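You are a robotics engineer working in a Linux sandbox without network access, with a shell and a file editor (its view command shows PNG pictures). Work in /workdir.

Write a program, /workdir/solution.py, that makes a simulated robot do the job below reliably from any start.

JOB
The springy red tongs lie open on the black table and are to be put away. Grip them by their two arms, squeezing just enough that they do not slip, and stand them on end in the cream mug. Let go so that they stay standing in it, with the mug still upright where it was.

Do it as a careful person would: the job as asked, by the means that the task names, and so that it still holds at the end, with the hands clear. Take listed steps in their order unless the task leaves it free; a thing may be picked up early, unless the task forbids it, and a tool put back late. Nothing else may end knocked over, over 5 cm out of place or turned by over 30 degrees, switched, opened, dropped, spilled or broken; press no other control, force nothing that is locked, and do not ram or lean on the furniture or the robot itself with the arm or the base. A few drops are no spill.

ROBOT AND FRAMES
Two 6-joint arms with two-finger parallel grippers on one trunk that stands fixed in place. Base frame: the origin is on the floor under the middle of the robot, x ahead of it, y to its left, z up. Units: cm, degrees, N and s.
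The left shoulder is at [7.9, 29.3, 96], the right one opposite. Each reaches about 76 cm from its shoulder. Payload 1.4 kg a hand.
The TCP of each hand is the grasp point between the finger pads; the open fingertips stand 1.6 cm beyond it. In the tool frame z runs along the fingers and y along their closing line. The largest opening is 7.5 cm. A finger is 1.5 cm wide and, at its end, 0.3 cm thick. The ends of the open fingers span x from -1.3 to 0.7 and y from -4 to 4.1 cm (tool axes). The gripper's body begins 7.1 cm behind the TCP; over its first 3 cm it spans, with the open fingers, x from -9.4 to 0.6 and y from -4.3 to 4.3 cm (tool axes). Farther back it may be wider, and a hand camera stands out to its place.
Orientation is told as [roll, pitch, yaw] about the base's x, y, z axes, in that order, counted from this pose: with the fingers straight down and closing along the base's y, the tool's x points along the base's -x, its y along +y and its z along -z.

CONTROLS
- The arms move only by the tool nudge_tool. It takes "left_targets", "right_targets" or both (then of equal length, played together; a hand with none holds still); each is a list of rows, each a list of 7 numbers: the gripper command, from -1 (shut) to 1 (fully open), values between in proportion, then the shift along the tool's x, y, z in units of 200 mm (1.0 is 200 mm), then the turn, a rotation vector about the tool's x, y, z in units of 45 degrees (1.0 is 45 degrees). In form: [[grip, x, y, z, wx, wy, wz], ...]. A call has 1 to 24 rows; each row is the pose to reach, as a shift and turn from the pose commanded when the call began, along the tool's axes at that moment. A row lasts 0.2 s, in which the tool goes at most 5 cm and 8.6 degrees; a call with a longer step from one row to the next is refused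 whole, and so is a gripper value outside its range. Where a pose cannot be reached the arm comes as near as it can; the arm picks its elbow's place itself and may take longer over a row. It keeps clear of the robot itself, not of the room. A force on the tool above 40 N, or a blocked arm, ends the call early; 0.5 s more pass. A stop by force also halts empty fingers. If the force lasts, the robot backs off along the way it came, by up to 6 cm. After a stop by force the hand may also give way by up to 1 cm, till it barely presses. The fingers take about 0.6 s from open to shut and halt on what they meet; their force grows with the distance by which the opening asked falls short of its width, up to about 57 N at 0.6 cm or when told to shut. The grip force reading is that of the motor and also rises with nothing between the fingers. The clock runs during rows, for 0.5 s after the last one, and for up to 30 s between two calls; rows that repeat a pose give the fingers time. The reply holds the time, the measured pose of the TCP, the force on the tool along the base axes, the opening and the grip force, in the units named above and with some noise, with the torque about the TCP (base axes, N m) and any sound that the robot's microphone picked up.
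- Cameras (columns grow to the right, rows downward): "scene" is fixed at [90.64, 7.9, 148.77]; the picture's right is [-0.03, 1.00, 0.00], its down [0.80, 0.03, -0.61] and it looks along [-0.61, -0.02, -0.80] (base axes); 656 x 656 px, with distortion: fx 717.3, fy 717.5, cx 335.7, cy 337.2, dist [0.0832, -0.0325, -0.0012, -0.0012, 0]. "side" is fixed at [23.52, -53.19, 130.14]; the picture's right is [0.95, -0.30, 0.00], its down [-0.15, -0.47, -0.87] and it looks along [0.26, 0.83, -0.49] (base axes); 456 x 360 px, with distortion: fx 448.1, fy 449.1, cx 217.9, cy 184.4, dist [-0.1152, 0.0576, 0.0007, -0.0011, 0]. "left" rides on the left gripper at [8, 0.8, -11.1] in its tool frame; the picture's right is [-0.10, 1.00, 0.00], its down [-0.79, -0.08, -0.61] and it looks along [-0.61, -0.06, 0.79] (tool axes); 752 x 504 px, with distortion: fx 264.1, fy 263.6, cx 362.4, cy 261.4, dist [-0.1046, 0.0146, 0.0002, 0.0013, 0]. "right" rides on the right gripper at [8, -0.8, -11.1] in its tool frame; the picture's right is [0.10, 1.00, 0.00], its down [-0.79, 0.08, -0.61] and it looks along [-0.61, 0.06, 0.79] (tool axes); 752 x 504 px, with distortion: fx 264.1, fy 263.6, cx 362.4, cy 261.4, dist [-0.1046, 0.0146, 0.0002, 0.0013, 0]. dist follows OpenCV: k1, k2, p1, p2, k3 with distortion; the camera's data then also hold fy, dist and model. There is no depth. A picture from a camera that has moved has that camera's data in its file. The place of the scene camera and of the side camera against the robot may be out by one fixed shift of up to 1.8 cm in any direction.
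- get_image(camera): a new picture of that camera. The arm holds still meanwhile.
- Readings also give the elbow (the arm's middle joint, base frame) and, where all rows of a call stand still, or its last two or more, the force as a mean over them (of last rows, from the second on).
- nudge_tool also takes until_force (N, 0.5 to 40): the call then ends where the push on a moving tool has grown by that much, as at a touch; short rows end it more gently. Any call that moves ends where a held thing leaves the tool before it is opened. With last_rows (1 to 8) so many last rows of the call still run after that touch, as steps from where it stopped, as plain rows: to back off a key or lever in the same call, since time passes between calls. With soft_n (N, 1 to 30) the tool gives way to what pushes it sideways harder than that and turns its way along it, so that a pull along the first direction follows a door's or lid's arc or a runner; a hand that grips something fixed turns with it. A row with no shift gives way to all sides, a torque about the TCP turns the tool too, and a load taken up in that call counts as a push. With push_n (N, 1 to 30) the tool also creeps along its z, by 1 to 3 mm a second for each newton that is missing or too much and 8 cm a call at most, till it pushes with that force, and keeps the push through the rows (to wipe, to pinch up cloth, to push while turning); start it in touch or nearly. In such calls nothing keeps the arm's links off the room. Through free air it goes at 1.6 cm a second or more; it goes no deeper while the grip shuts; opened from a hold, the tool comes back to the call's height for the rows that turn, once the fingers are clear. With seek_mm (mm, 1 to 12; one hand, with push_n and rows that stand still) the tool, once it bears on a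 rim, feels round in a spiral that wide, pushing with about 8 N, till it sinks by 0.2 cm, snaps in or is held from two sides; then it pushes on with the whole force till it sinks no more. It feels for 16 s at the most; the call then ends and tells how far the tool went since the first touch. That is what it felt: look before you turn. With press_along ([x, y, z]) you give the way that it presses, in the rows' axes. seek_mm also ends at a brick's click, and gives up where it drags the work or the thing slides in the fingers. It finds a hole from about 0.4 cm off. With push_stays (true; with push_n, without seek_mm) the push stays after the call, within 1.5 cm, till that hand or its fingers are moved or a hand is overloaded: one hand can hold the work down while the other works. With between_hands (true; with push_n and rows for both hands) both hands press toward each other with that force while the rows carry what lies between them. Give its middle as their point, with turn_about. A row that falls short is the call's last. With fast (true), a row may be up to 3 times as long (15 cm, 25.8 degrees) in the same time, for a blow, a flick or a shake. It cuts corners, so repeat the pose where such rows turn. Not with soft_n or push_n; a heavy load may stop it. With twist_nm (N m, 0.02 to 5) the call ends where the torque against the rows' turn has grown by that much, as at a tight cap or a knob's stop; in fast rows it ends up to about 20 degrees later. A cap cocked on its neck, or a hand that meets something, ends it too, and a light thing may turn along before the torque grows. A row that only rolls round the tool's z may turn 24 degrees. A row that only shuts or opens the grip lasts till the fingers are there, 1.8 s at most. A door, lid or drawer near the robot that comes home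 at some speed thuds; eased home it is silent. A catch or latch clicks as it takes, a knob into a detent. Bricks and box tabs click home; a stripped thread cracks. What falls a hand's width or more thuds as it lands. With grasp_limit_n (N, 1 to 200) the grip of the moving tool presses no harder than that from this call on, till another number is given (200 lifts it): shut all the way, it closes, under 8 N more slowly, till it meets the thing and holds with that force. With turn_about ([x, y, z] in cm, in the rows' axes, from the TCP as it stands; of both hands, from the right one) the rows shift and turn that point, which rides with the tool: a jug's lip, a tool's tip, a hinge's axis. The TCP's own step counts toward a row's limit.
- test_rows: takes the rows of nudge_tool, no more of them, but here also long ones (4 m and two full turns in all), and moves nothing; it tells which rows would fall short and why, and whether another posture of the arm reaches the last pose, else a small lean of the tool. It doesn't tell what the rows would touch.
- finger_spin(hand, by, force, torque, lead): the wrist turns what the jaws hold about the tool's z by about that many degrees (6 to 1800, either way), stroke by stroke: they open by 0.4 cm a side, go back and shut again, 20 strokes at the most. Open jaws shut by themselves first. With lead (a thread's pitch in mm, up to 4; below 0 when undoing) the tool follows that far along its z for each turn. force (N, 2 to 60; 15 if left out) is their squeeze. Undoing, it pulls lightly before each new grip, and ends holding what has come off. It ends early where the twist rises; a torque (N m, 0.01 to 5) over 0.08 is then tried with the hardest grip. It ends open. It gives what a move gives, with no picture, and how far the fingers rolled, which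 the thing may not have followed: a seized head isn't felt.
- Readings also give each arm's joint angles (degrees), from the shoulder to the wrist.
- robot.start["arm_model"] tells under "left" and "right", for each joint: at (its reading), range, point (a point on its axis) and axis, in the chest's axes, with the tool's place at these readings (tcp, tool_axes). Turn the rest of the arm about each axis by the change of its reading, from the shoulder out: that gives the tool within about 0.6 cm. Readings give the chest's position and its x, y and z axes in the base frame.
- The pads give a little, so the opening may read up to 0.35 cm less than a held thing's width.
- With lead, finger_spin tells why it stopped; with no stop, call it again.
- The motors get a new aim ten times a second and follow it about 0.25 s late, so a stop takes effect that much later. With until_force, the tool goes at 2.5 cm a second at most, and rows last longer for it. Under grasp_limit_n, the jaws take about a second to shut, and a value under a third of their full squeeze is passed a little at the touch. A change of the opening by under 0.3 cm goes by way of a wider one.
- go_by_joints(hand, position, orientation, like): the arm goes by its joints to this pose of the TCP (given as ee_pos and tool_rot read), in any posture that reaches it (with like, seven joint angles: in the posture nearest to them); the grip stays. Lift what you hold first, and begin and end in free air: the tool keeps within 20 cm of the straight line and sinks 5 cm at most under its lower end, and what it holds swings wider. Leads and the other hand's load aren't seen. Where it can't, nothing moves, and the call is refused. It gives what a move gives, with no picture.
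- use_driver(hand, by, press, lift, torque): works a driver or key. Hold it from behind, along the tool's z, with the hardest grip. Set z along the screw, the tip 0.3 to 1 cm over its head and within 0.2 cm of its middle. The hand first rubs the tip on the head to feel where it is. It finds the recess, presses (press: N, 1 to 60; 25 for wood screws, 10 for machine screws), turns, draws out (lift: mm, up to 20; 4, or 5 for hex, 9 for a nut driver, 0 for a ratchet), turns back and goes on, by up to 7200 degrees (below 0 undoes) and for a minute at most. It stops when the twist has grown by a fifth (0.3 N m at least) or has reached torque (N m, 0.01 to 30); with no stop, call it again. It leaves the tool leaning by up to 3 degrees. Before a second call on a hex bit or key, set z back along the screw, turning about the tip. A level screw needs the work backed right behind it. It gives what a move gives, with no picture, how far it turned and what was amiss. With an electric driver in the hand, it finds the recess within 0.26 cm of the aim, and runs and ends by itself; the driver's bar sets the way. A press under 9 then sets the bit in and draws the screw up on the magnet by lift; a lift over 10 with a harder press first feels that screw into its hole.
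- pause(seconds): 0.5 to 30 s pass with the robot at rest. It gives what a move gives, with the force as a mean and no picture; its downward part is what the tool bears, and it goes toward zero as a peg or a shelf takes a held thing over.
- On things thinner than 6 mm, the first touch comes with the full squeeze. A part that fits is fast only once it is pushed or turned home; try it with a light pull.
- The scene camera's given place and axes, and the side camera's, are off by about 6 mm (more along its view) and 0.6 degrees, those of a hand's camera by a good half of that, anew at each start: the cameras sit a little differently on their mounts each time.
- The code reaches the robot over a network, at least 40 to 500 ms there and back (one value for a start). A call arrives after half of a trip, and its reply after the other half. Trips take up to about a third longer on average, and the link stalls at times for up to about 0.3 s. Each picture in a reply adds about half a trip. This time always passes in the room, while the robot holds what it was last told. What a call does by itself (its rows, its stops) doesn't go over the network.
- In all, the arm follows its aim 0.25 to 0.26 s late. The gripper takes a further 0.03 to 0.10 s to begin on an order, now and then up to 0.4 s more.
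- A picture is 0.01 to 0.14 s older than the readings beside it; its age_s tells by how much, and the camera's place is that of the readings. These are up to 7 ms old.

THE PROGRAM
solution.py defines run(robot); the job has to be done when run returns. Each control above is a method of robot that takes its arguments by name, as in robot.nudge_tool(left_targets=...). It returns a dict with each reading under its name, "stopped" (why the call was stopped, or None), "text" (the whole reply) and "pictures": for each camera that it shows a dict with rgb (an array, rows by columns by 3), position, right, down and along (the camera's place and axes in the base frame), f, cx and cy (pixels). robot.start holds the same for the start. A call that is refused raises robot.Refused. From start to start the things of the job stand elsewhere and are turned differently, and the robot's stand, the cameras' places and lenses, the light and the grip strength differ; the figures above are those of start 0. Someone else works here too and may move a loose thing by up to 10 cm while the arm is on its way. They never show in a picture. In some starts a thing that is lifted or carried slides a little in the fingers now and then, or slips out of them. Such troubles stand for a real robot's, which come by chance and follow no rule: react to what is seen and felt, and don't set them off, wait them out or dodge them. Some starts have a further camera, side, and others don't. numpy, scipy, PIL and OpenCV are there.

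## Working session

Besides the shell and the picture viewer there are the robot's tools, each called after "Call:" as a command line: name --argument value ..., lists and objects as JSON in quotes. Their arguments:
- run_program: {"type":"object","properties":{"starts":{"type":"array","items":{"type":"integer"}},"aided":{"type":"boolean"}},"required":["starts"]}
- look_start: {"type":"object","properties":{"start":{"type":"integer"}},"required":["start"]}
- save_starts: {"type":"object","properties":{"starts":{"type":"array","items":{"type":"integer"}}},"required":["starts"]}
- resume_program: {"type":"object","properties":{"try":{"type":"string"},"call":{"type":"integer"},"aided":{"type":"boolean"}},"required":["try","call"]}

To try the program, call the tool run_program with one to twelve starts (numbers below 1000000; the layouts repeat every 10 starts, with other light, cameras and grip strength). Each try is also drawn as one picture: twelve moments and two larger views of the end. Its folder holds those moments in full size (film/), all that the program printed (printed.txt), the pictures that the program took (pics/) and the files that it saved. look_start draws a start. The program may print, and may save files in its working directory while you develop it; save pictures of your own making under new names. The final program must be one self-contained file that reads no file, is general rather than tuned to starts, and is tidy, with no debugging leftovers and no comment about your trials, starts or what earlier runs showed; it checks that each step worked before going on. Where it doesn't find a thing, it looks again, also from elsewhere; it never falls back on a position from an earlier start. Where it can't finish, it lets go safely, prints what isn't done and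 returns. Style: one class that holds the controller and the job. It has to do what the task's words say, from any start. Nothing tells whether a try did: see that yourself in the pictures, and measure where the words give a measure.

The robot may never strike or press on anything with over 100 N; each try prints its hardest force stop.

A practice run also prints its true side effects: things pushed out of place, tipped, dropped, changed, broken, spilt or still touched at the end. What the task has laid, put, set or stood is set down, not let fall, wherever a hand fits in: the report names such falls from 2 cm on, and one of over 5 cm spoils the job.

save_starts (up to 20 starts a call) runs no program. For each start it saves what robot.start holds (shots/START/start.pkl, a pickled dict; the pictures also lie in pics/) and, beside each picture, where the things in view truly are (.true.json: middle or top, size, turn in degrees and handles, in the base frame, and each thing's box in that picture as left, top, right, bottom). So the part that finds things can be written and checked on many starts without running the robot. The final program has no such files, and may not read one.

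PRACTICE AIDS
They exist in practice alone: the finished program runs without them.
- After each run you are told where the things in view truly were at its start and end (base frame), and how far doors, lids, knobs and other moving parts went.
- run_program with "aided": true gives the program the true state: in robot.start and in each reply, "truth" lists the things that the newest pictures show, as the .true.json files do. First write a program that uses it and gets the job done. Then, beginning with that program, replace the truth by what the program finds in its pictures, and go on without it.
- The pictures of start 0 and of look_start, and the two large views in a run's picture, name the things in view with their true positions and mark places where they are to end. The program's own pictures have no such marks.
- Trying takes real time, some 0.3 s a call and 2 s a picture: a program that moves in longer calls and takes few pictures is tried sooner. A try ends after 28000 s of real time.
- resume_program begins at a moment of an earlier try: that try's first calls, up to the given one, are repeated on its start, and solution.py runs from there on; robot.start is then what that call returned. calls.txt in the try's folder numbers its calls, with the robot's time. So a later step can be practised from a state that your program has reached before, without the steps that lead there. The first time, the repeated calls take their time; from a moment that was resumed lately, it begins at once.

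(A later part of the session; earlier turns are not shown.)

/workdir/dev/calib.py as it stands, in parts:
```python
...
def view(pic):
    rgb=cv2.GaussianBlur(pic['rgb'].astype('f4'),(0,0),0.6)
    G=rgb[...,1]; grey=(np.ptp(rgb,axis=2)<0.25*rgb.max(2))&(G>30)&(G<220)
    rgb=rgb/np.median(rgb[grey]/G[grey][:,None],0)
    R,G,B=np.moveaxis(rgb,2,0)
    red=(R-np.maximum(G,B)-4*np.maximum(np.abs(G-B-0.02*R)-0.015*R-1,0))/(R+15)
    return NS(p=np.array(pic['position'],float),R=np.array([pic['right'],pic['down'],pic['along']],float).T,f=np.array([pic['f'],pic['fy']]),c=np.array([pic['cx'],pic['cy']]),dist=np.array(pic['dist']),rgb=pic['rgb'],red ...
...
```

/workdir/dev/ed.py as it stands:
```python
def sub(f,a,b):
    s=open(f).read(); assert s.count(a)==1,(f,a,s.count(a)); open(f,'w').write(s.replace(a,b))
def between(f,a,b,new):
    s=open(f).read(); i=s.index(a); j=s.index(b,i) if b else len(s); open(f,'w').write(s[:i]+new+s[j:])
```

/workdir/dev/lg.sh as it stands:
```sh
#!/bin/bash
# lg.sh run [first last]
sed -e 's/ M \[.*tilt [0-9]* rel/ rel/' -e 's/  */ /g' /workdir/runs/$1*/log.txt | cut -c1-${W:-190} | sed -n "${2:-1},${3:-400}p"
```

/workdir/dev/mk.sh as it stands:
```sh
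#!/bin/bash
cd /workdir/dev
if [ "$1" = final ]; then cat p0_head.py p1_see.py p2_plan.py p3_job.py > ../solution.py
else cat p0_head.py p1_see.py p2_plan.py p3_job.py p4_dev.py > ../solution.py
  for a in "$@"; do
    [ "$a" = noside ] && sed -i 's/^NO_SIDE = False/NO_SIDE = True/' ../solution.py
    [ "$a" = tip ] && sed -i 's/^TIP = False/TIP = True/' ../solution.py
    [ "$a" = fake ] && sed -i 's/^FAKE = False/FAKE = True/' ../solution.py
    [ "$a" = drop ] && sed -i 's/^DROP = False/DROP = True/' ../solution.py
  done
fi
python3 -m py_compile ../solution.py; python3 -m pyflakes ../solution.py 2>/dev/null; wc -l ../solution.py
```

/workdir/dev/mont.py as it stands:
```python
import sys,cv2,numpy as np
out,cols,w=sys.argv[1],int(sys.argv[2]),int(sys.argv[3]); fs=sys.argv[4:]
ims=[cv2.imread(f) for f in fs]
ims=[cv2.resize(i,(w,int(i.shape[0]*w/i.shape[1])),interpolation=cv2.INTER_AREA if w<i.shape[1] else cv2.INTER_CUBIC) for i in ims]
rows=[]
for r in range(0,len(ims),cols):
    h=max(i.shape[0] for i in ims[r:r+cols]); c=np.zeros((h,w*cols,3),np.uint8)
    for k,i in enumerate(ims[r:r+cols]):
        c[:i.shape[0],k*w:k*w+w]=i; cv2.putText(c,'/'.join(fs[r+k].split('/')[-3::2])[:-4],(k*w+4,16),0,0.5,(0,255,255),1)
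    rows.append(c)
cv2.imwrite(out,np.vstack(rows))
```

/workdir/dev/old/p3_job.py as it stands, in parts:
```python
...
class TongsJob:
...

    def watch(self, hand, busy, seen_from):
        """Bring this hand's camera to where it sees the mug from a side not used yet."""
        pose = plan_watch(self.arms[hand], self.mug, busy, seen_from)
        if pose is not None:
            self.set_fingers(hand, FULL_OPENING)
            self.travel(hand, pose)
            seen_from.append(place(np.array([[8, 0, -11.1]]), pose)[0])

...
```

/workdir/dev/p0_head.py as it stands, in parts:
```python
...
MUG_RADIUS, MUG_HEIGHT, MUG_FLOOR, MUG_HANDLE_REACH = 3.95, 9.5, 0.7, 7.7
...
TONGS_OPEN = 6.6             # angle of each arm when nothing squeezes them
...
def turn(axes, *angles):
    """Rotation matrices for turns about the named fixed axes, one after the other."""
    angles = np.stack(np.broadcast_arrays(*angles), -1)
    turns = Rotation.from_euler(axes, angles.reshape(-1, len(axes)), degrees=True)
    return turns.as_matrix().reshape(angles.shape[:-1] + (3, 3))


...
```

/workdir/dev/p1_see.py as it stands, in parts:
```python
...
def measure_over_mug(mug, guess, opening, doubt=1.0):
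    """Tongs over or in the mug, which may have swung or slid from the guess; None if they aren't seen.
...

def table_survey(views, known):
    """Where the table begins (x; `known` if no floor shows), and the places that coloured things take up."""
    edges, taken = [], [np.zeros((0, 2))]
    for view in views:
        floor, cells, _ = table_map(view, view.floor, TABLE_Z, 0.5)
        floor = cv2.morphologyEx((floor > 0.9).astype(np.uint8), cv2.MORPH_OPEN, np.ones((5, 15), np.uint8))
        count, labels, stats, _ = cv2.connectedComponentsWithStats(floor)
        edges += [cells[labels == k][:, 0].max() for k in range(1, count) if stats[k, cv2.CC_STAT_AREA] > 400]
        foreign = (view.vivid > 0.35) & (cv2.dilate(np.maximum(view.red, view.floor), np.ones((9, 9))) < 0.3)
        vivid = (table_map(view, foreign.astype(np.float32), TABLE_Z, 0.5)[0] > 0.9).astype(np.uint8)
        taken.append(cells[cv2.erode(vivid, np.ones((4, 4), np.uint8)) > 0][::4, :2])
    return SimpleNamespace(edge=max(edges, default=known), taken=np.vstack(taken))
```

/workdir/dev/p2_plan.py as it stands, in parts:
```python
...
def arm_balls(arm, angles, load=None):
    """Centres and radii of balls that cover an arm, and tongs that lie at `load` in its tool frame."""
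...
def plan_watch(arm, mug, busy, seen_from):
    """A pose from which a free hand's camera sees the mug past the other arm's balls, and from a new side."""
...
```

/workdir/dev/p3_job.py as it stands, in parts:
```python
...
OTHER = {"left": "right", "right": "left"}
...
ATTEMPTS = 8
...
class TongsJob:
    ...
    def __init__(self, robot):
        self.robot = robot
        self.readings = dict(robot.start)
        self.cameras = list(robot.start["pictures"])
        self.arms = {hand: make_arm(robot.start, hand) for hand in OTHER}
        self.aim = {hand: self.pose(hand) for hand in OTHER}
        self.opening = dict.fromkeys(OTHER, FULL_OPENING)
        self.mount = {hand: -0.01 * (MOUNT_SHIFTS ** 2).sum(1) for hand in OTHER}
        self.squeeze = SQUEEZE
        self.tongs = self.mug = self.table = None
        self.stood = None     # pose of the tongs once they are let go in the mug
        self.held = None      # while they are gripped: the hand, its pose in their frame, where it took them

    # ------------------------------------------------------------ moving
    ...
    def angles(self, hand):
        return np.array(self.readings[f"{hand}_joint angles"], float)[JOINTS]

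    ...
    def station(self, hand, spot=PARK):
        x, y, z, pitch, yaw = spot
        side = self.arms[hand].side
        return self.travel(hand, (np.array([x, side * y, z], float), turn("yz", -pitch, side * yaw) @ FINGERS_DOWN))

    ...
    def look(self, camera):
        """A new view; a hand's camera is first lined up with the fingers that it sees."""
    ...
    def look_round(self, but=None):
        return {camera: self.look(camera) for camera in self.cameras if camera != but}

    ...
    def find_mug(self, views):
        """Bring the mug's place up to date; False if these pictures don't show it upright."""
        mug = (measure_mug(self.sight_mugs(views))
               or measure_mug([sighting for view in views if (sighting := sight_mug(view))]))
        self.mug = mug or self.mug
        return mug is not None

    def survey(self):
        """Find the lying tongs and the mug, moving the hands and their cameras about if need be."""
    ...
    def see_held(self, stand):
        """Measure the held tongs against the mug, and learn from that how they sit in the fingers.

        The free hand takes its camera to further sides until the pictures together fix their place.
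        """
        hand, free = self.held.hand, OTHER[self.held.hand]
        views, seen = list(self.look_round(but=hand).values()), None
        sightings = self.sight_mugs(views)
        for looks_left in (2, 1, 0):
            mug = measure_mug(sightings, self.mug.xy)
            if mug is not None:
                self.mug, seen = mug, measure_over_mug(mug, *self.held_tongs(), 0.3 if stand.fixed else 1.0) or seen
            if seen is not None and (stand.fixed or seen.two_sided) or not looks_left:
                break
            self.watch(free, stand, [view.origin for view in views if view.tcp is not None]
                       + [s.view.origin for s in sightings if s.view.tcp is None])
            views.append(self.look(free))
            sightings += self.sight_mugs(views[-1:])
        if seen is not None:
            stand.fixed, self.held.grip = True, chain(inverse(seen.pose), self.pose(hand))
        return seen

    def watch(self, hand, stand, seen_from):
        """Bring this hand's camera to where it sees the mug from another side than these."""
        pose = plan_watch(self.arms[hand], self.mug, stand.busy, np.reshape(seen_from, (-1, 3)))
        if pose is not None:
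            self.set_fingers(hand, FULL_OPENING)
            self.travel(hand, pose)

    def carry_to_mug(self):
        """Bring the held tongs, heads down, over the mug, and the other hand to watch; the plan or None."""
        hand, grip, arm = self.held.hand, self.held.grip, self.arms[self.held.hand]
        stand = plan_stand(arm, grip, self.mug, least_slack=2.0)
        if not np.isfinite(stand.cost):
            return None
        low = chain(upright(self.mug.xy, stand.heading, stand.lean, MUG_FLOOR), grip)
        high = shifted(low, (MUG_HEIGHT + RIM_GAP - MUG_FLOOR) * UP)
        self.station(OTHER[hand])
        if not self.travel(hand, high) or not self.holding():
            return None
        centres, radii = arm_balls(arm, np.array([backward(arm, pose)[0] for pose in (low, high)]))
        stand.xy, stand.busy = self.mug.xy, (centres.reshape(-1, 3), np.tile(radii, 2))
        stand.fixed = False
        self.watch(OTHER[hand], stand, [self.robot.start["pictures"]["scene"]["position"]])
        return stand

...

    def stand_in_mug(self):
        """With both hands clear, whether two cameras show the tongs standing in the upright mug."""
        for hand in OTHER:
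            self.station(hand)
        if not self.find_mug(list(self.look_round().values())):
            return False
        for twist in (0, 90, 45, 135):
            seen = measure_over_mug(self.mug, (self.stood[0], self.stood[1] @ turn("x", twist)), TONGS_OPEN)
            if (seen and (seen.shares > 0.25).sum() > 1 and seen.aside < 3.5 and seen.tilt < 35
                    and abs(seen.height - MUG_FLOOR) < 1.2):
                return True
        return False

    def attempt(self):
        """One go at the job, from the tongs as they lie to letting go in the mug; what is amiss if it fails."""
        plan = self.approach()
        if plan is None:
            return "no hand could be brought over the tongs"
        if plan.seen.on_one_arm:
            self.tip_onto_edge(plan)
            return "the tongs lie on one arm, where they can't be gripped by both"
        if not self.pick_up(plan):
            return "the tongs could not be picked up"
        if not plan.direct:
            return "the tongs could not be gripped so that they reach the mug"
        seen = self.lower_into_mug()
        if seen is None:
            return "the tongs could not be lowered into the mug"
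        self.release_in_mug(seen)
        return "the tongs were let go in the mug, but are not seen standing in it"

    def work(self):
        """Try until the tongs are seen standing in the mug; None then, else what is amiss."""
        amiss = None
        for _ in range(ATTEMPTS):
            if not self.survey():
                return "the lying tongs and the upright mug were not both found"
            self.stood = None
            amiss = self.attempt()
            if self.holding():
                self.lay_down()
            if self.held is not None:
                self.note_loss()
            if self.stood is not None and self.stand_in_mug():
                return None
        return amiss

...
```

Call:
run_program --starts '[80,81,83,86,89,90,97,98,62,65]' --aided true

```text
start 80: the program ran to its end; ended at 139 s after 97 calls; force stops 0; side effects: none; picture: runs/022_start80/film.png
truly, at the start (base frame, cm): tongs middle [45.7, 6.9, 77.5], turned 53.0 degrees; used mug top [65.8, 4.1, 76.7], turned -97.0 degrees; mug middle [65.6, 2.3, 80.7], turned -97.0 degrees; leaf crumb middle [71.5, 22.0, 76.1], turned 30.0 degrees; stalk end middle [70.2, 29.8, 76.1], turned 60.0 degrees; small screw lid middle [71.0, -14.0, 76.7], turned -90.0 degrees; leaf crumb middle [75.0, 12.0, 76.1], turned -80.0 degrees
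truly, at the end (base frame, cm): tongs middle [65.6, 3.0, 86.9], turned 111.0 degrees; used mug top [65.8, 4.1, 76.7], turned -97.0 degrees
truly, parts that move: scale tare button slides from 0 (shut) to 2 (open) mm: -0 at the start, -0 to -0 on the way, -0 at the end; scale power button slides from 0 (shut) to 2 (open) mm: -0 at the start, -0 to -0 on the way, -0 at the end; syrup pump slides from 0 (shut) to 13 (open) mm: -0 at the start, -0 to -0 on the way, -0 at the end
Not done: no hand could be brought over the tongs. ['13:1.28/10.1N', 'b0 tip0.71', 'FAKE7.0', 'watch', 'watch', 'stand_in_mug', 'approach', 'approach', 'approach', 'approach', 'approach', 'approach', 'approach']

start 81: the program ran to its end; ended at 126 s after 85 calls; force stops 0; side effects: none; picture: runs/022_start81/film.png
truly, at the start (base frame, cm): tongs middle [58.2, 11.5, 77.5], turned 173.0 degrees; used mug top [59.5, -6.0, 76.7], turned -149.0 degrees; mug middle [58.0, -6.9, 80.7], turned -149.0 degrees; small screw lid middle [66.0, -19.0, 76.7], turned -90.0 degrees
truly, at the end (base frame, cm): tongs middle [59.0, -6.9, 86.9], turned 39.0 degrees; used mug top [59.5, -6.0, 76.7], turned -149.0 degrees; mug middle [58.0, -6.9, 80.7], turned -149.0 degrees
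truly, parts that move: scale tare button slides from 0 (shut) to 2 (open) mm: -0 at the start, -0 to -0 on the way, -0 at the end; scale power button slides from 0 (shut) to 2 (open) mm: -0 at the start, -0 to -0 on the way, -0 at the end; syrup pump slides from 0 (shut) to 13 (open) mm: -0 at the start, -0 to -0 on the way, -0 at the end
Done: the tongs stand in the mug. ['9:1.34/6.8N', 'b0 tip0.71', 'lay_down', '11:1.33/6.8N', 'b0 tip0.23', 'FAKE10.0', 'watch', 'watch', 'watch', 'watch']

start 83: the program ran to its end; ended at 96 s after 67 calls; force stops 0; side effects: none; picture: runs/022_start83/film.png
truly, at the start (base frame, cm): tongs middle [50.5, 13.2, 77.5], turned 48.0 degrees; used mug top [63.1, -7.3, 76.7], turned 160.0 degrees; mug middle [61.4, -6.7, 80.7], turned 160.0 degrees
truly, at the end (base frame, cm): tongs middle [63.4, -9.7, 87.0], turned 121.0 degrees; used mug top [63.2, -7.3, 76.7], turned 160.0 degrees
truly, parts that move: scale tare button slides from 0 (shut) to 2 (open) mm: -0 at the start, -0 to -0 on the way, -0 at the end; scale power button slides from 0 (shut) to 2 (open) mm: -0 at the start, -0 to -0 on the way, -0 at the end; syrup pump slides from 0 (shut) to 13 (open) mm: -0 at the start, -0 to -0 on the way, -0 at the end
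Done: the tongs stand in the mug. ['straddle', 'pick_up', '10:1.36/6.0N', 'b-20 tip0.89', 'FAKE4.0', 'watch', 'watch']

start 86: the program ran to its end; ended at 136 s after 104 calls; force stops 0; side effects: none; picture: runs/022_start86/film.png
truly, at the start (base frame, cm): tongs middle [54.1, 16.0, 77.5], turned 144.0 degrees; used mug top [57.5, 0.3, 76.7], turned -51.0 degrees; mug middle [58.6, -1.1, 80.7], turned -51.0 degrees; leaf crumb middle [71.5, 22.0, 76.1], turned 30.0 degrees
truly, at the end (base frame, cm): tongs middle [56.8, -0.6, 86.9], turned 167.0 degrees; used mug top [57.5, 0.2, 76.7], turned -51.0 degrees
truly, parts that move: scale tare button slides from 0 (shut) to 2 (open) mm: -0 at the start, -0 to -0 on the way, -0 at the end; scale power button slides from 0 (shut) to 2 (open) mm: -0 at the start, -0 to -0 on the way, -0 at the end; syrup pump slides from 0 (shut) to 13 (open) mm: -0 at the start, -0 to -0 on the way, -0 at the end
Done: the tongs stand in the mug. ['straddle', 'pick_up', '11:1.36/7.3N', 'b0 tip0.82', 'lay_down', '12:1.32/8.3N', 'b0 tip0.33', 'FAKE10.0', 'watch', 'watch']

start 89: the program ran to its end; ended at 118 s after 86 calls; force stops 0; side effects: none; picture: runs/022_start89/film.png
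truly, at the start (base frame, cm): tongs middle [53.1, 19.8, 77.5], turned 158.0 degrees; used mug top [51.6, 3.3, 76.7], turned 70.0 degrees; mug middle [52.2, 5.0, 80.7], turned 70.0 degrees
truly, at the end (base frame, cm): tongs middle [51.2, 2.2, 86.9], turned -99.0 degrees; used mug top [51.6, 3.2, 76.7], turned 70.0 degrees; mug middle [52.2, 4.9, 80.7], turned 70.0 degrees
truly, parts that move: scale tare button slides from 0 (shut) to 2 (open) mm: -0 at the start, -0 to -0 on the way, -0 at the end; syrup pump slides from 0 (shut) to 13 (open) mm: -0 at the start, -0 to -0 on the way, -0 at the end; scale power button slides from 0 (shut) to 2 (open) mm: -0 at the start, -0 to -0 on the way, -0 at the end
Done: the tongs stand in the mug. ['10:1.34/6.7N', 'b0 tip0.45', 'lay_down', '11:1.28/10.2N', 'b0 tip0.63', 'FAKE7.0', 'watch', 'watch']

start 90: the program ran to its end; ended at 111 s after 85 calls; force stops 0; side effects: none; picture: runs/022_start90/film.png
truly, at the start (base frame, cm): tongs middle [45.7, 6.9, 77.5], turned 53.0 degrees; used mug top [65.8, 4.1, 76.7], turned -97.0 degrees; mug middle [65.6, 2.3, 80.7], turned -97.0 degrees; leaf crumb middle [71.5, 22.0, 76.1], turned 30.0 degrees; leaf crumb middle [75.0, 12.0, 76.1], turned -80.0 degrees
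truly, at the end (base frame, cm): tongs middle [65.6, 2.9, 86.9], turned 130.0 degrees; used mug top [65.8, 4.1, 76.7], turned -97.0 degrees
truly, parts that move: scale tare button slides from 0 (shut) to 2 (open) mm: -0 at the start, -0 to -0 on the way, -0 at the end; scale power button slides from 0 (shut) to 2 (open) mm: -0 at the start, -0 to -0 on the way, -0 at the end; syrup pump slides from 0 (shut) to 13 (open) mm: -0 at the start, -0 to -0 on the way, -0 at the end
Not done: no hand could be brought over the tongs. ['10:1.4/7.0N', 'b0 tip0.33', 'FAKE10.0', 'watch', 'watch', 'stand_in_mug', 'approach', 'approach', 'approach', 'approach', 'approach', 'approach', 'approach']

start 97: the program ran to its end; ended at 69 s after 56 calls; force stops 0; side effects: none; picture: runs/022_start97/film.png
truly, at the start (base frame, cm): tongs middle [44.9, 11.7, 77.5], turned -158.0 degrees; used mug top [40.9, -2.3, 76.7], turned -129.0 degrees; mug middle [39.8, -3.7, 80.7], turned -129.0 degrees; stalk end middle [65.2, 24.8, 76.1], turned 60.0 degrees; small screw lid middle [66.0, -19.0, 76.7], turned -90.0 degrees
truly, at the end (base frame, cm): tongs middle [39.9, -2.8, 86.9], turned 69.0 degrees; used mug top [40.9, -2.3, 76.7], turned -129.0 degrees; mug middle [39.8, -3.7, 80.7], turned -129.0 degrees; stalk end middle [65.2, 24.8, 76.1], turned 60.0 degrees; small screw lid middle [66.0, -19.0, 76.7], turned -90.0 degrees
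truly, parts that move: scale power button slides from 0 (shut) to 2 (open) mm: -0 at the start, -0 to -0 on the way, -0 at the end; scale tare button slides from 0 (shut) to 2 (open) mm: -0 at the start, -0 to -0 on the way, -0 at the end
Done: the tongs stand in the mug. ['11:1.3/10.7N', 'b5 tip0.55', 'FAKE7.0', 'watch', 'watch']

start 98: the program ran to its end; ended at 89 s after 60 calls; force stops 0; side effects: none; picture: runs/022_start98/film.png
truly, at the start (base frame, cm): tongs middle [45.4, 11.1, 77.5], turned -147.0 degrees; used mug top [47.4, -10.9, 76.7], turned -136.0 degrees; mug middle [46.1, -12.2, 80.7], turned -136.0 degrees; small screw lid middle [71.0, -14.0, 76.7], turned -90.0 degrees
truly, at the end (base frame, cm): tongs middle [46.6, -11.7, 86.9], turned 68.0 degrees; used mug top [47.4, -10.9, 76.7], turned -136.0 degrees; mug middle [46.1, -12.1, 80.7], turned -136.0 degrees
truly, parts that move: scale tare button slides from 0 (shut) to 2 (open) mm: -0 at the start, -0 to -0 on the way, -0 at the end; scale power button slides from 0 (shut) to 2 (open) mm: -0 at the start, -0 to -0 on the way, -0 at the end
Done: the tongs stand in the mug. ['11:1.33/9.4N', 'b5 tip0.44', 'FAKE4.0', 'watch', 'watch']

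start 62: the program ran to its end; ended at 186 s after 112 calls; force stops 0; side effects: none; picture: runs/022_start62/film.png
truly, at the start (base frame, cm): tongs middle [57.3, -2.6, 77.5], turned -78.0 degrees; used mug top [60.6, -20.8, 76.7], turned -77.0 degrees; mug middle [61.0, -22.6, 80.7], turned -77.0 degrees
truly, at the end (base frame, cm): tongs middle [60.8, -22.0, 87.0], turned 141.0 degrees; used mug top [60.6, -20.8, 76.7], turned -77.0 degrees; mug middle [61.0, -22.6, 80.7], turned -77.0 degrees
truly, parts that move: scale tare button slides from 0 (shut) to 2 (open) mm: -0 at the start, -0 to -0 on the way, -0 at the end; scale power button slides from 0 (shut) to 2 (open) mm: -0 at the start, -0 to -0 on the way, -0 at the end; syrup pump slides from 0 (shut) to 13 (open) mm: -0 at the start, -0 to -0 on the way, -0 at the end
Done: the tongs stand in the mug. ['straddle', 'pick_up', '12:1.29/10.6N', 'b20 tip1.26', 'lay_down', '11:1.32/7.4N', 'b-5 tip0.80', 'FAKE7.0', 'watch', 'watch']

start 65: the program ran to its end; ended at 97 s after 63 calls; force stops 0; side effects: none; picture: runs/022_start65/film.png
truly, at the start (base frame, cm): tongs middle [60.1, 12.8, 77.5], turned -121.0 degrees; used mug top [44.4, -13.8, 76.7], turned -151.0 degrees; mug middle [42.8, -14.7, 80.7], turned -151.0 degrees; small screw lid middle [71.0, -19.0, 76.7], turned -90.0 degrees
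truly, at the end (base frame, cm): tongs middle [43.5, -14.4, 86.9], turned 69.0 degrees; used mug top [44.4, -13.8, 76.7], turned -151.0 degrees; mug middle [42.9, -14.7, 80.7], turned -151.0 degrees
truly, parts that move: scale tare button slides from 0 (shut) to 2 (open) mm: -0 at the start, -0 to -0 on the way, -0 at the end; scale power button slides from 0 (shut) to 2 (open) mm: -0 at the start, -0 to -0 on the way, -0 at the end
Done: the tongs stand in the mug. ['12:1.32/12.3N', 'b15 tip0.72', 'FAKE4.0', 'watch', 'watch', 'watch', 'watch']
```

```bash
cd /workdir/dev && for s in 80 90; do W=200 ./lg.sh 022_start$s | sed -n '/^lower_into_mug/,$p' | head -18; done; W=200 ./lg.sh 022_start62 | sed -n '/^straddle.*ok/,/^pick_up/p' | head -16;  W=200 ./lg.sh 022_start62 | grep -B6 "^straddle.*ok" | head -8; python3 mont.py ../m0.png 1 900 $(ls ../runs/022_start80/over_*.png | tail -1) $(ls ../runs/022_start90/over_*.png | tail -1); ls ../runs/022_start80/pics | grep png | tr '\n' ' '
```

```text
lower_into_mug #48 t64 -> ok op [1.29, 7.51] gf [10.0, 0.0]
 reach #51 x1 z 91.7 miss [ 0.26 -0.18 -0.46] lead [-0.11 -0.07 0.74] F [4.7, -3.0, -1.9] op 7.49
 over #56: sh [0.47 0.21 0. ] two 1 ht 0.83 aside 0.86 tilt 1.7 ERR [ 0.21 -0.1 0.49] | T h[65.8, 4.1, 89.2] yaw 111.0 tilt 90 z[76.7, 97.1] rel [-0.03 -0.04]
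 over #56: sh [0.2 0.15 0. ] two 1 ht 0.99 aside 4.75 tilt 12.8 ERR [-0.36 1.7 0.89] | T h[65.8, 4.1, 89.2] yaw 111.0 tilt 90 z[76.7, 97.1] rel [-0.03 -0.04]
 over #56: sh [0.33 0.14 0. ] two 1 ht -0.99 aside 0.52 tilt 2.1 ERR [-1.57 -0.68 -0.65] | T h[65.8, 4.1, 89.2] yaw 111.0 tilt 90 z[76.7, 97.1] rel [-0.03 -0.04]
 over #56: sh [0.23 0.12 0. ] two 0 ht 0.33 aside 0.79 tilt 2.2 ERR [-0.29 -0.21 0.23] | T h[65.8, 4.1, 89.2] yaw 111.0 tilt 90 z[76.7, 97.1] rel [-0.03 -0.04]
stand_in_mug #56 t79 -> False op [7.49, 7.51] gf [0.0, 0.1]
survey #77 t115 -> True op [7.49, 7.51] gf [0.2, 0.1]
 plan None
 plan None
approach #77 t115 -> None op [7.49, 7.51] gf [0.2, 0.1]
survey #80 t115 -> True op [7.49, 7.51] gf [0.2, 0.1]
 plan None
 plan None
approach #80 t115 -> None op [7.49, 7.51] gf [0.2, 0.1]
survey #83 t115 -> True op [7.49, 7.51] gf [0.2, 0.1]
 plan None
 plan None
lower_into_mug #41 t56 -> ok op [1.4, 7.49] gf [7.7, 0.0]
 reach #44 x1 z 91.7 miss [ 0.18 -0.06 -1.05] lead [-0.17 -0.14 0.88] F [5.5, -3.6, -3.6] op 7.48
 over #49: sh [0.58] two 0 ht 0.59 aside 0.30 tilt 1.0 ERR [-0.02 0.18 -0.09] | T h[65.8, 4.0, 89.2] yaw 130.0 tilt 90 z[76.7, 97.1] rel [-0.03 -0.14]
 over #49: none 1 | T h[65.8, 4.0, 89.2] yaw 130.0 tilt 90 z[76.7, 97.1] rel [-0.03 -0.14]
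 over #49: sh [0.34] two 0 ht 0.21 aside 1.23 tilt 1.1 ERR [-0.41 0.41 0.83] | T h[65.8, 4.0, 89.2] yaw 130.0 tilt 90 z[76.7, 97.1] rel [-0.03 -0.14]
 over #49: sh [0.3] two 0 ht 1.29 aside 0.87 tilt 4.0 ERR [0.66 0.01 0.05] | T h[65.8, 4.0, 89.2] yaw 130.0 tilt 90 z[76.7, 97.1] rel [-0.03 -0.14]
stand_in_mug #49 t70 -> False op [7.48, 7.49] gf [0.0, 0.0]
survey #65 t90 -> True op [7.48, 7.49] gf [0.0, 0.0]
 plan None
 plan None
approach #65 t90 -> None op [7.48, 7.49] gf [0.0, 0.0]
survey #68 t90 -> True op [7.48, 7.49] gf [0.0, 0.0]
 plan None
 plan None
approach #68 t90 -> None op [7.48, 7.49] gf [0.0, 0.0]
survey #71 t90 -> True op [7.48, 7.49] gf [0.0, 0.0]
 plan None
 plan None
straddle #29 t40 -> ok op [7.49, 5.4] gf [0.0, 0.0]
 reach #32 x2 z 78.8 miss [-0.11 0.05 0.41] lead [ 0.14 -0.26 -1.36] F [0.4, 1.2, 5.3] op 4.2
 shut 9.0 46.8 2.58 6.5 [-6.3, -3.2, 2.7] [61.83 -3.15 79.16]
 shut 9.0 48.2 2.58 6.1 [-7.7, -4.1, 2.9] [61.83 -3.15 79.16]
 shut 10.0 49.7 2.09 7.2 [-5.3, -2.3, 3.9] [61.9 -3.11 79.19]
 shut 10.0 51.2 2.08 6.9 [-4.7, -2.0, 2.8] [61.9 -3.11 79.19]
 shut 11.0 52.6 2.08 6.9 [-4.7, -1.9, 3.3] [61.9 -3.11 79.19]
 shut 12.0 54.6 1.42 5.8 [3.6, 2.4, 0.4] [61.9 -3.14 79.16]
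 shut 12.0 56.1 1.29 10.8 [-6.8, -3.8, 2.1] [61.87 -3.05 79.07]
 shut 12.0 57.6 1.29 10.6 [-6.6, -3.0, 2.3] [61.87 -3.05 79.07]
shut #40 t58 -> None op [7.49, 1.29] gf [0.1, 10.6]
 reach #41 x1 z 87.1 miss [-0.64 -0.23 -2.63] lead [ 0.39 -0.05 1.4 ] F [5.6, 3.6, -1.6] op 1.29
pick_up #41 t60 -> True op [7.49, 1.29] gf [0.0, 10.6]
straddle #72 t106 -> ok op [7.49, 6.64] gf [0.0, 0.1]
 reach #75 x2 z 78.5 miss [-0.07 -0.04 0.24] lead [-0.04 0.17 -0.36] F [-4.3, 0.0, 1.0] op 4.13
 shut 9.0 114.6 1.94 5.8 [-1.5, -1.0, 1.2] [ 49.8 -27.54 78.7 ]
 reach #21 x2 z 82.3 miss [ 0.04 -0.09 -0.06] lead [-0.04 0.08 -0.52] F [-7.8, -4.3, 0.6] op 5.4
 lying #22: h [62.36 -1.26 77.5 ] yaw -108.0 one 0 sh 0.93 138 err [ 0.01 -0. -0.62 -1.78 2.98 0.01] | T h[62.5, -1.8, 77.5] yaw -107.0 tilt 0 z[76.0, 79.0] rel [ 1.92 19. ]
 reach #25 x3 z 82.1 miss [0.09 0.03 0.2 ] lead [0.06 0.14 0.77] F [9.9, 4.1, -0.8] op 5.4
 lying #26: h [62.48 -1.14 77.5 ] yaw -107.6 one 0 sh 0.89 133 err [-0. -0. -0.91 -2.88 0.11 -0.04] | T h[62.5, -1.8, 77.5] yaw -107.0 tilt 0 z[76.0, 79.0] rel [ 1.92 19. ]
 reach #28 x2 z 79.6 miss [-0.09 0.11 -0.1 ] lead [-0.02 -0.14 -0.45] F [-10.0, -3.8, 1.2] op 5.4
 lying #29: h [62.49 -1.22 77.5 ] yaw -108.0 one 0 sh 0.89 122 err [ 0. 0. -0.58 -2. 2.71 0.03] | T h[62.5, -1.8, 77.5] yaw -107.0 tilt 0 z[76.0, 79.0] rel [ 1.92 19. ]
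straddle #29 t40 -> ok op [7.49, 5.4] gf [0.0, 0.0]
--
000_left.png 000_right.png 000_scene.png 000_side.png 001_scene.png 002_right.png 003_left.png 008_scene.png 009_right.png 010_left.png 015_left.png 019_left.png 030_scene.png 031_right.png 032_left.png 033_scene.png 034_right.png 040_scene.png 041_right.png 047_scene.png 048_right.png 053_scene.png 054_right.png 056_scene.png 057_right.png 065_scene.png 066_right.png 067_left.png 068_scene.png 069_right.png 070_left.png 071_scene.png 072_right.png 073_left.png 077_scene.png 078_right.png 079_left.png 083_scene.png 084_right.png 085_left.png 089_scene.png 090_right.png 091_left.png 092_scene.png 093_right.png 094_left.png 095_scene.png 096_right.png 097_left.png 098_scene.png 099_right.png 100_left.png 101_scene.png 102_right.png 103_left.png 104_scene.png 105_right.png 106_left.png 107_scene.png 108_right.png 109_left.png 
```

View /workdir/m0.png

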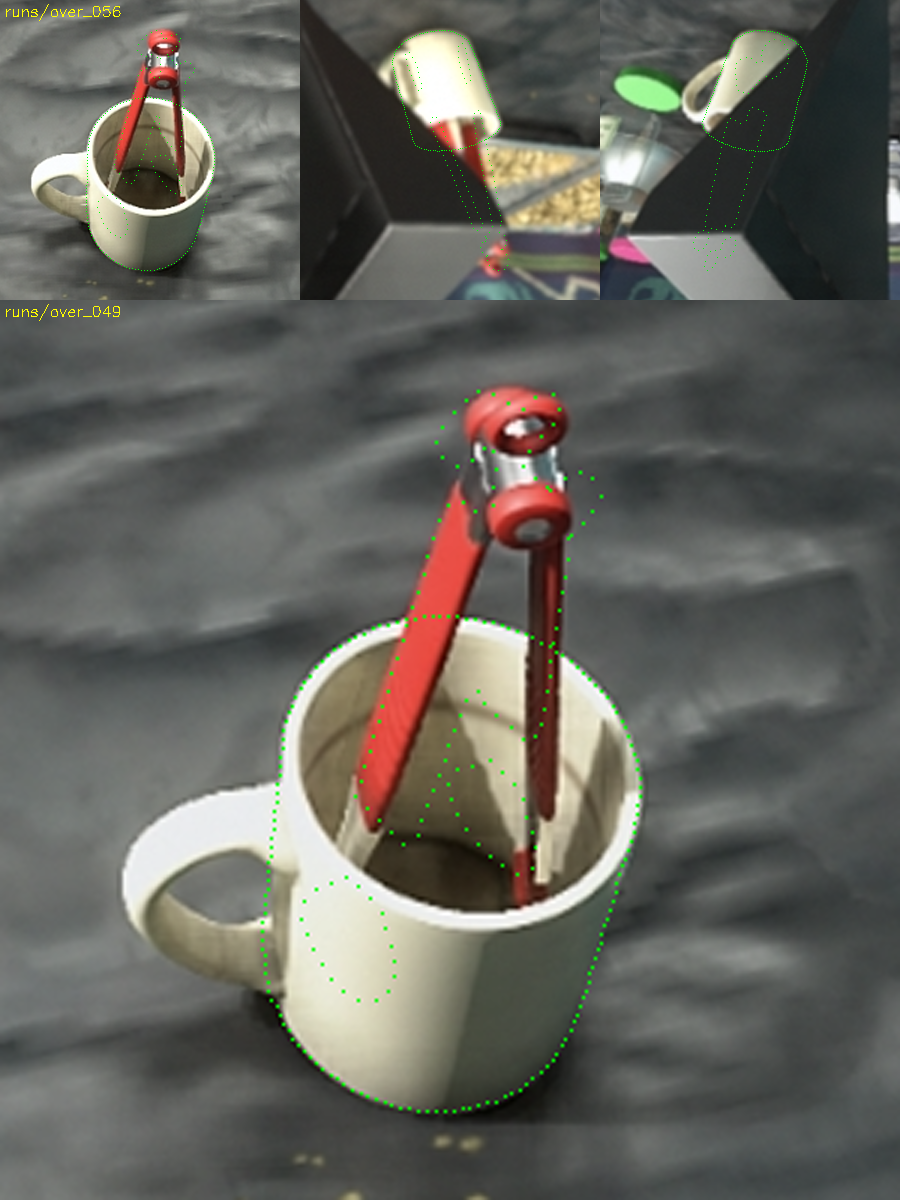

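```bash
cd /workdir/dev && python3 - <<'EOF'
from ed import *
sub('p1_see.py','def table_survey(','''def seen_standing(mug, near):
    """Whether two of the mug's pictures show the open tongs standing on its floor, about in this pose."""
    for twist in (0, 90, 45, 135) if len(mug.views) > 1 else ():
        seen = measure_over_mug(mug, (near[0], near[1] @ turn("x", twist)), TONGS_OPEN)
        if (seen and (seen.shares > 0.25).sum() > 1 and seen.aside < 3.5 and seen.tilt < 35
                and abs(seen.height - MUG_FLOOR) < 1.2):
            return True
    return False


def table_survey(''')
between('p3_job.py','    def stand_in_mug','    def attempt','''    def stand_in_mug(self):
        """With both hands clear, whether the tongs are seen standing in the upright mug."""
        for hand in OTHER:
            self.station(hand)
        views = list(self.look_round().values())
        for hand in (None, *OTHER):
            if hand is not None:
                busy = arm_balls(self.arms[OTHER[hand]], self.angles(OTHER[hand]))
                self.watch(hand, busy, [view.origin for view in views if view.tcp is None])
                views.append(self.look(hand))
                self.station(hand)
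            if self.find_mug(views) and seen_standing(self.mug, self.stood):
                return True
        return False

''')
sub('p3_job.py','''    def watch(self, hand, stand, seen_from):
        """Bring this hand's camera to where it sees the mug from another side than these."""
        pose = plan_watch(self.arms[hand], self.mug, stand.busy, np.reshape(seen_from, (-1, 3)))
''','''    def watch(self, hand, busy, seen_from):
        """Bring this hand's camera to where it sees the mug past the busy balls, from another side than these."""
        pose = plan_watch(self.arms[hand], self.mug, busy, np.reshape(seen_from, (-1, 3)))
''')
sub('p3_job.py','self.watch(free, stand, [','self.watch(free, stand.busy, [')
sub('p3_job.py','self.watch(OTHER[hand], stand, [','self.watch(OTHER[hand], stand.busy, [')
sub('p3_job.py','''            self.stood = None
            amiss = self.attempt()
''','''            amiss = self.attempt()
''')
sub('p3_job.py','''            return "no hand could be brought over the tongs"
''','''            return "no hand could be brought over the tongs"
        self.stood = None
''')
EOF
./mk.sh noside; sed -n '/def work/,/def run/p' p3_job.py
```

```text
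1375 ../solution.py
    def work(self):
        """Try until the tongs are seen standing in the mug; None then, else what is amiss."""
        amiss = None
        for _ in range(ATTEMPTS):
            if not self.survey():
                return "the lying tongs and the upright mug were not both found"
            amiss = self.attempt()
            if self.holding():
                self.lay_down()
            if self.held is not None:
                self.note_loss()
            if self.stood is not None and self.stand_in_mug():
                return None
        return amiss

    def run(self):
```

```bash
cd /workdir/dev && python3 - <<'EOF'
from ed import *
sub('p3_job.py','''        amiss = None
        for _ in range(ATTEMPTS):
            if not self.survey():
                return "the lying tongs and the upright mug were not both found"
            amiss = self.attempt()
''','''        amiss = []
        for _ in range(ATTEMPTS):
            if not self.survey():
                return "; ".join(amiss + ["the lying tongs and the upright mug were not both found"])
            amiss = [self.attempt()]
''')
sub('p3_job.py','''                return None
        return amiss

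''','''                return None
        return amiss[0]

''')
EOF
./mk.sh noside
```

```text
1375 ../solution.py
```

Call:
run_program --starts '[80,90,91,93,96,99,67,68,71,74]' --aided true

```text
start 80: the program ran to its end; ended at 109 s after 69 calls; force stops 0; side effects: none; picture: runs/023_start80/film.png
truly, at the start (base frame, cm): tongs middle [45.7, 6.9, 77.5], turned 53.0 degrees; used mug top [65.8, 4.1, 76.7], turned -97.0 degrees; mug middle [65.6, 2.3, 80.7], turned -97.0 degrees; leaf crumb middle [71.5, 22.0, 76.1], turned 30.0 degrees; stalk end middle [70.2, 29.8, 76.1], turned 60.0 degrees; small screw lid middle [71.0, -14.0, 76.7], turned -90.0 degrees; leaf crumb middle [75.0, 12.0, 76.1], turned -80.0 degrees
truly, at the end (base frame, cm): tongs middle [65.9, 2.8, 87.0], turned 37.0 degrees; used mug top [65.8, 4.1, 76.7], turned -97.0 degrees
truly, parts that move: scale tare button slides from 0 (shut) to 2 (open) mm: -0 at the start, -0 to -0 on the way, -0 at the end; scale power button slides from 0 (shut) to 2 (open) mm: -0 at the start, -0 to -0 on the way, -0 at the end; syrup pump slides from 0 (shut) to 13 (open) mm: -0 at the start, -0 to -0 on the way, -0 at the end
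Done: the tongs stand in the mug. ['straddle', 'pick_up', '10:1.33/7.1N', 'b5 tip1.09', 'watch', 'watch']

start 90: the program ran to its end; ended at 98 s after 68 calls; force stops 0; side effects: none; picture: runs/023_start90/film.png
truly, at the start (base frame, cm): tongs middle [45.7, 6.9, 77.5], turned 53.0 degrees; used mug top [65.8, 4.1, 76.7], turned -97.0 degrees; mug middle [65.6, 2.3, 80.7], turned -97.0 degrees; leaf crumb middle [71.5, 22.0, 76.1], turned 30.0 degrees; leaf crumb middle [75.0, 12.0, 76.1], turned -80.0 degrees
truly, at the end (base frame, cm): tongs middle [65.4, 3.0, 86.9], turned 114.0 degrees; used mug top [65.8, 4.1, 76.7], turned -97.0 degrees
truly, parts that move: scale tare button slides from 0 (shut) to 2 (open) mm: -0 at the start, -0 to -0 on the way, -0 at the end; scale power button slides from 0 (shut) to 2 (open) mm: -0 at the start, -0 to -0 on the way, -0 at the end; syrup pump slides from 0 (shut) to 13 (open) mm: -0 at the start, -0 to -0 on the way, -0 at the end
Done: the tongs stand in the mug. ['straddle', 'pick_up', '12:1.31/10.7N', 'b-10 tip0.49', 'watch', 'watch']

start 91: the program ran to its end; ended at 117 s after 85 calls; force stops 0; side effects: none; picture: runs/023_start91/film.png
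truly, at the start (base frame, cm): tongs middle [58.2, 11.5, 77.5], turned 173.0 degrees; mug middle [58.0, -6.9, 80.7], turned -149.0 degrees; small screw lid middle [66.0, -19.0, 76.7], turned -90.0 degrees; leaf crumb middle [70.0, 7.0, 76.1], turned -80.0 degrees
truly, at the end (base frame, cm): tongs middle [59.0, -6.7, 87.0], turned -133.0 degrees; used mug top [59.5, -6.1, 76.7], turned -149.0 degrees; mug middle [57.9, -7.0, 80.7], turned -149.0 degrees; small screw lid middle [66.0, -19.0, 76.7], turned -90.0 degrees
truly, parts that move: scale tare button slides from 0 (shut) to 2 (open) mm: -0 at the start, -0 to -0 on the way, -0 at the end; scale power button slides from 0 (shut) to 2 (open) mm: -0 at the start, -0 to -0 on the way, -0 at the end; syrup pump slides from 0 (shut) to 13 (open) mm: -0 at the start, -0 to -0 on the way, -0 at the end
Done: the tongs stand in the mug. ['10:1.33/6.4N', 'b0 tip0.59', 'lay_down', '11:1.31/14.8N', 'b0 tip0.39', 'watch', 'watch']

start 93: the program ran to its end; ended at 89 s after 71 calls; force stops 0; side effects: none; picture: runs/023_start93/film.png
truly, at the start (base frame, cm): tongs middle [50.5, 13.2, 77.5], turned 48.0 degrees; used mug top [63.1, -7.3, 76.7], turned 160.0 degrees; mug middle [61.4, -6.7, 80.7], turned 160.0 degrees
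truly, at the end (base frame, cm): tongs middle [62.6, -8.3, 86.9], turned -28.0 degrees; used mug top [63.1, -7.3, 76.7], turned 160.0 degrees
truly, parts that move: scale tare button slides from 0 (shut) to 2 (open) mm: -0 at the start, -0 to -0 on the way, -0 at the end; scale power button slides from 0 (shut) to 2 (open) mm: -0 at the start, -0 to -0 on the way, -0 at the end; syrup pump slides from 0 (shut) to 13 (open) mm: -0 at the start, -0 to -0 on the way, -0 at the end
Done: the tongs stand in the mug. ['straddle', 'pick_up', '11:1.3/11.7N', 'b-10 tip0.55', 'watch']

start 96: the program ran to its end; ended at 118 s after 78 calls; force stops 0; side effects: none; picture: runs/023_start96/film.png
truly, at the start (base frame, cm): tongs middle [54.1, 16.0, 77.5], turned 144.0 degrees; used mug top [57.5, 0.3, 76.7], turned -51.0 degrees; mug middle [58.6, -1.1, 80.7], turned -51.0 degrees
truly, at the end (base frame, cm): tongs middle [56.9, -0.6, 86.9], turned 171.0 degrees; used mug top [57.5, 0.3, 76.7], turned -51.0 degrees
truly, parts that move: scale tare button slides from 0 (shut) to 2 (open) mm: -0 at the start, -0 to -0 on the way, -0 at the end; syrup pump slides from 0 (shut) to 13 (open) mm: -0 at the start, -0 to -0 on the way, -0 at the end; scale power button slides from 0 (shut) to 2 (open) mm: -0 at the start, -0 to -0 on the way, -0 at the end
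Done: the tongs stand in the mug. ['10:1.32/8.7N', 'b0 tip0.49', 'lay_down', '12:1.29/9.7N', 'b0 tip0.44', 'watch']

start 99: the program ran to its end; ended at 125 s after 91 calls; force stops 0; side effects: none; picture: runs/023_start99/film.png
truly, at the start (base frame, cm): tongs middle [53.1, 19.8, 77.5], turned 158.0 degrees; mug middle [52.2, 5.0, 80.7], turned 70.0 degrees; stalk end middle [65.2, 29.8, 76.1], turned 60.0 degrees
truly, at the end (base frame, cm): tongs middle [51.1, 2.4, 87.0], turned 150.0 degrees; used mug top [51.6, 3.3, 76.7], turned 70.0 degrees; mug middle [52.2, 5.0, 80.7], turned 70.0 degrees; stalk end middle [65.2, 29.8, 76.1], turned 60.0 degrees; leaf crumb middle [67.2, 36.0, 76.1], turned -40.0 degrees
truly, parts that move: scale tare button slides from 0 (shut) to 2 (open) mm: -0 at the start, -0 to -0 on the way, -0 at the end; scale power button slides from 0 (shut) to 2 (open) mm: -0 at the start, -0 to -0 on the way, -0 at the end; syrup pump slides from 0 (shut) to 13 (open) mm: -0 at the start, -0 to -0 on the way, -0 at the end
Done: the tongs stand in the mug. ['straddle', 'pick_up', '12:1.32/9.8N', 'b0 tip0.60', 'lay_down', '9:1.3/12.6N', 'b0 tip0.62', 'watch']

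start 67: the program ran to its end; ended at 124 s after 69 calls; force stops 0; side effects: none; picture: runs/023_start67/film.png
truly, at the start (base frame, cm): tongs middle [44.9, 11.7, 77.5], turned -158.0 degrees; used mug top [40.9, -2.3, 76.7], turned -129.0 degrees; mug middle [39.8, -3.7, 80.7], turned -129.0 degrees; small screw lid middle [66.0, -19.0, 76.7], turned -90.0 degrees
truly, at the end (base frame, cm): tongs middle [40.0, -2.8, 86.9], turned 97.0 degrees; used mug top [41.0, -2.3, 76.7], turned -129.0 degrees; mug middle [39.8, -3.6, 80.7], turned -129.0 degrees; small screw lid middle [66.0, -19.0, 76.7], turned -90.0 degrees
truly, parts that move: scale tare button slides from 0 (shut) to 2 (open) mm: -0 at the start, -0 to -0 on the way, -0 at the end; scale power button slides from 0 (shut) to 2 (open) mm: -0 at the start, -0 to -0 on the way, -0 at the end
Done: the tongs stand in the mug. ['straddle', 'pick_up', '11:1.37/7.1N', 'b10 tip0.41', 'watch', 'watch']

start 68: the program ran to its end; ended at 88 s after 55 calls; force stops 0; side effects: none; picture: runs/023_start68/film.png
truly, at the start (base frame, cm): tongs middle [45.4, 11.1, 77.5], turned -147.0 degrees; used mug top [47.4, -10.9, 76.7], turned -136.0 degrees; mug middle [46.1, -12.2, 80.7], turned -136.0 degrees; small screw lid middle [71.0, -14.0, 76.7], turned -90.0 degrees; open packing jar middle [77.5, -21.5, 81.2], turned -75.0 degrees
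truly, at the end (base frame, cm): tongs middle [46.6, -11.7, 86.9], turned 65.0 degrees; used mug top [47.4, -10.9, 76.7], turned -136.0 degrees; mug middle [46.1, -12.1, 80.7], turned -136.0 degrees
truly, parts that move: scale tare button slides from 0 (shut) to 2 (open) mm: -0 at the start, -0 to -0 on the way, -0 at the end; scale power button slides from 0 (shut) to 2 (open) mm: -0 at the start, -0 to -0 on the way, -0 at the end
Done: the tongs stand in the mug. ['11:1.29/10.5N', 'b5 tip0.50', 'watch', 'unseen', 'watch']

start 71: the program ran to its end; ended at 113 s after 77 calls; force stops 0; side effects: none; picture: runs/023_start71/film.png
truly, at the start (base frame, cm): tongs middle [58.2, 11.5, 77.5], turned 173.0 degrees; used mug top [59.5, -6.0, 76.7], turned -149.0 degrees; stalk end middle [65.2, 24.8, 76.1], turned 60.0 degrees; leaf crumb middle [66.5, 17.0, 76.1], turned 30.0 degrees; mug middle [58.0, -6.9, 80.7], turned -149.0 degrees; leaf crumb middle [70.0, 7.0, 76.1], turned -80.0 degrees
truly, at the end (base frame, cm): tongs middle [58.8, -7.0, 86.9], turned 40.0 degrees; used mug top [59.5, -6.0, 76.7], turned -149.0 degrees; stalk end middle [65.2, 24.8, 76.1], turned 60.0 degrees; mug middle [57.9, -7.0, 80.7], turned -149.0 degrees; small screw lid middle [66.0, -19.0, 76.7], turned -90.0 degrees
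truly, parts that move: scale tare button slides from 0 (shut) to 2 (open) mm: -0 at the start, -0 to -0 on the way, -0 at the end; scale power button slides from 0 (shut) to 2 (open) mm: -0 at the start, -0 to -0 on the way, -0 at the end; syrup pump slides from 0 (shut) to 13 (open) mm: -0 at the start, -0 to -0 on the way, -0 at the end
Done: the tongs stand in the mug. ['10:1.31/8.4N', 'b0 tip0.76', 'lay_down', '10:1.29/11.5N', 'b0 tip0.46', 'watch']

start 74: the program ran to its end; ended at 99 s after 62 calls; force stops 0; side effects: none; picture: runs/023_start74/film.png
truly, at the start (base frame, cm): tongs middle [59.7, 13.9, 77.5], turned 93.0 degrees; used mug top [63.1, -6.9, 76.7], turned -69.0 degrees; mug middle [63.7, -8.6, 80.7], turned -69.0 degrees
truly, at the end (base frame, cm): tongs middle [62.4, -7.9, 86.9], turned 149.0 degrees; used mug top [63.1, -7.0, 76.7], turned -69.0 degrees
truly, parts that move: scale tare button slides from 0 (shut) to 2 (open) mm: -0 at the start, -0 to -0 on the way, -0 at the end; scale power button slides from 0 (shut) to 2 (open) mm: -0 at the start, -0 to -0 on the way, -0 at the end; syrup pump slides from 0 (shut) to 13 (open) mm: -0 at the start, -0 to -0 on the way, -0 at the end
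Done: the tongs stand in the mug. ['11:1.37/6.6N', 'b-20 tip0.80', 'watch', 'watch', 'watch']
```

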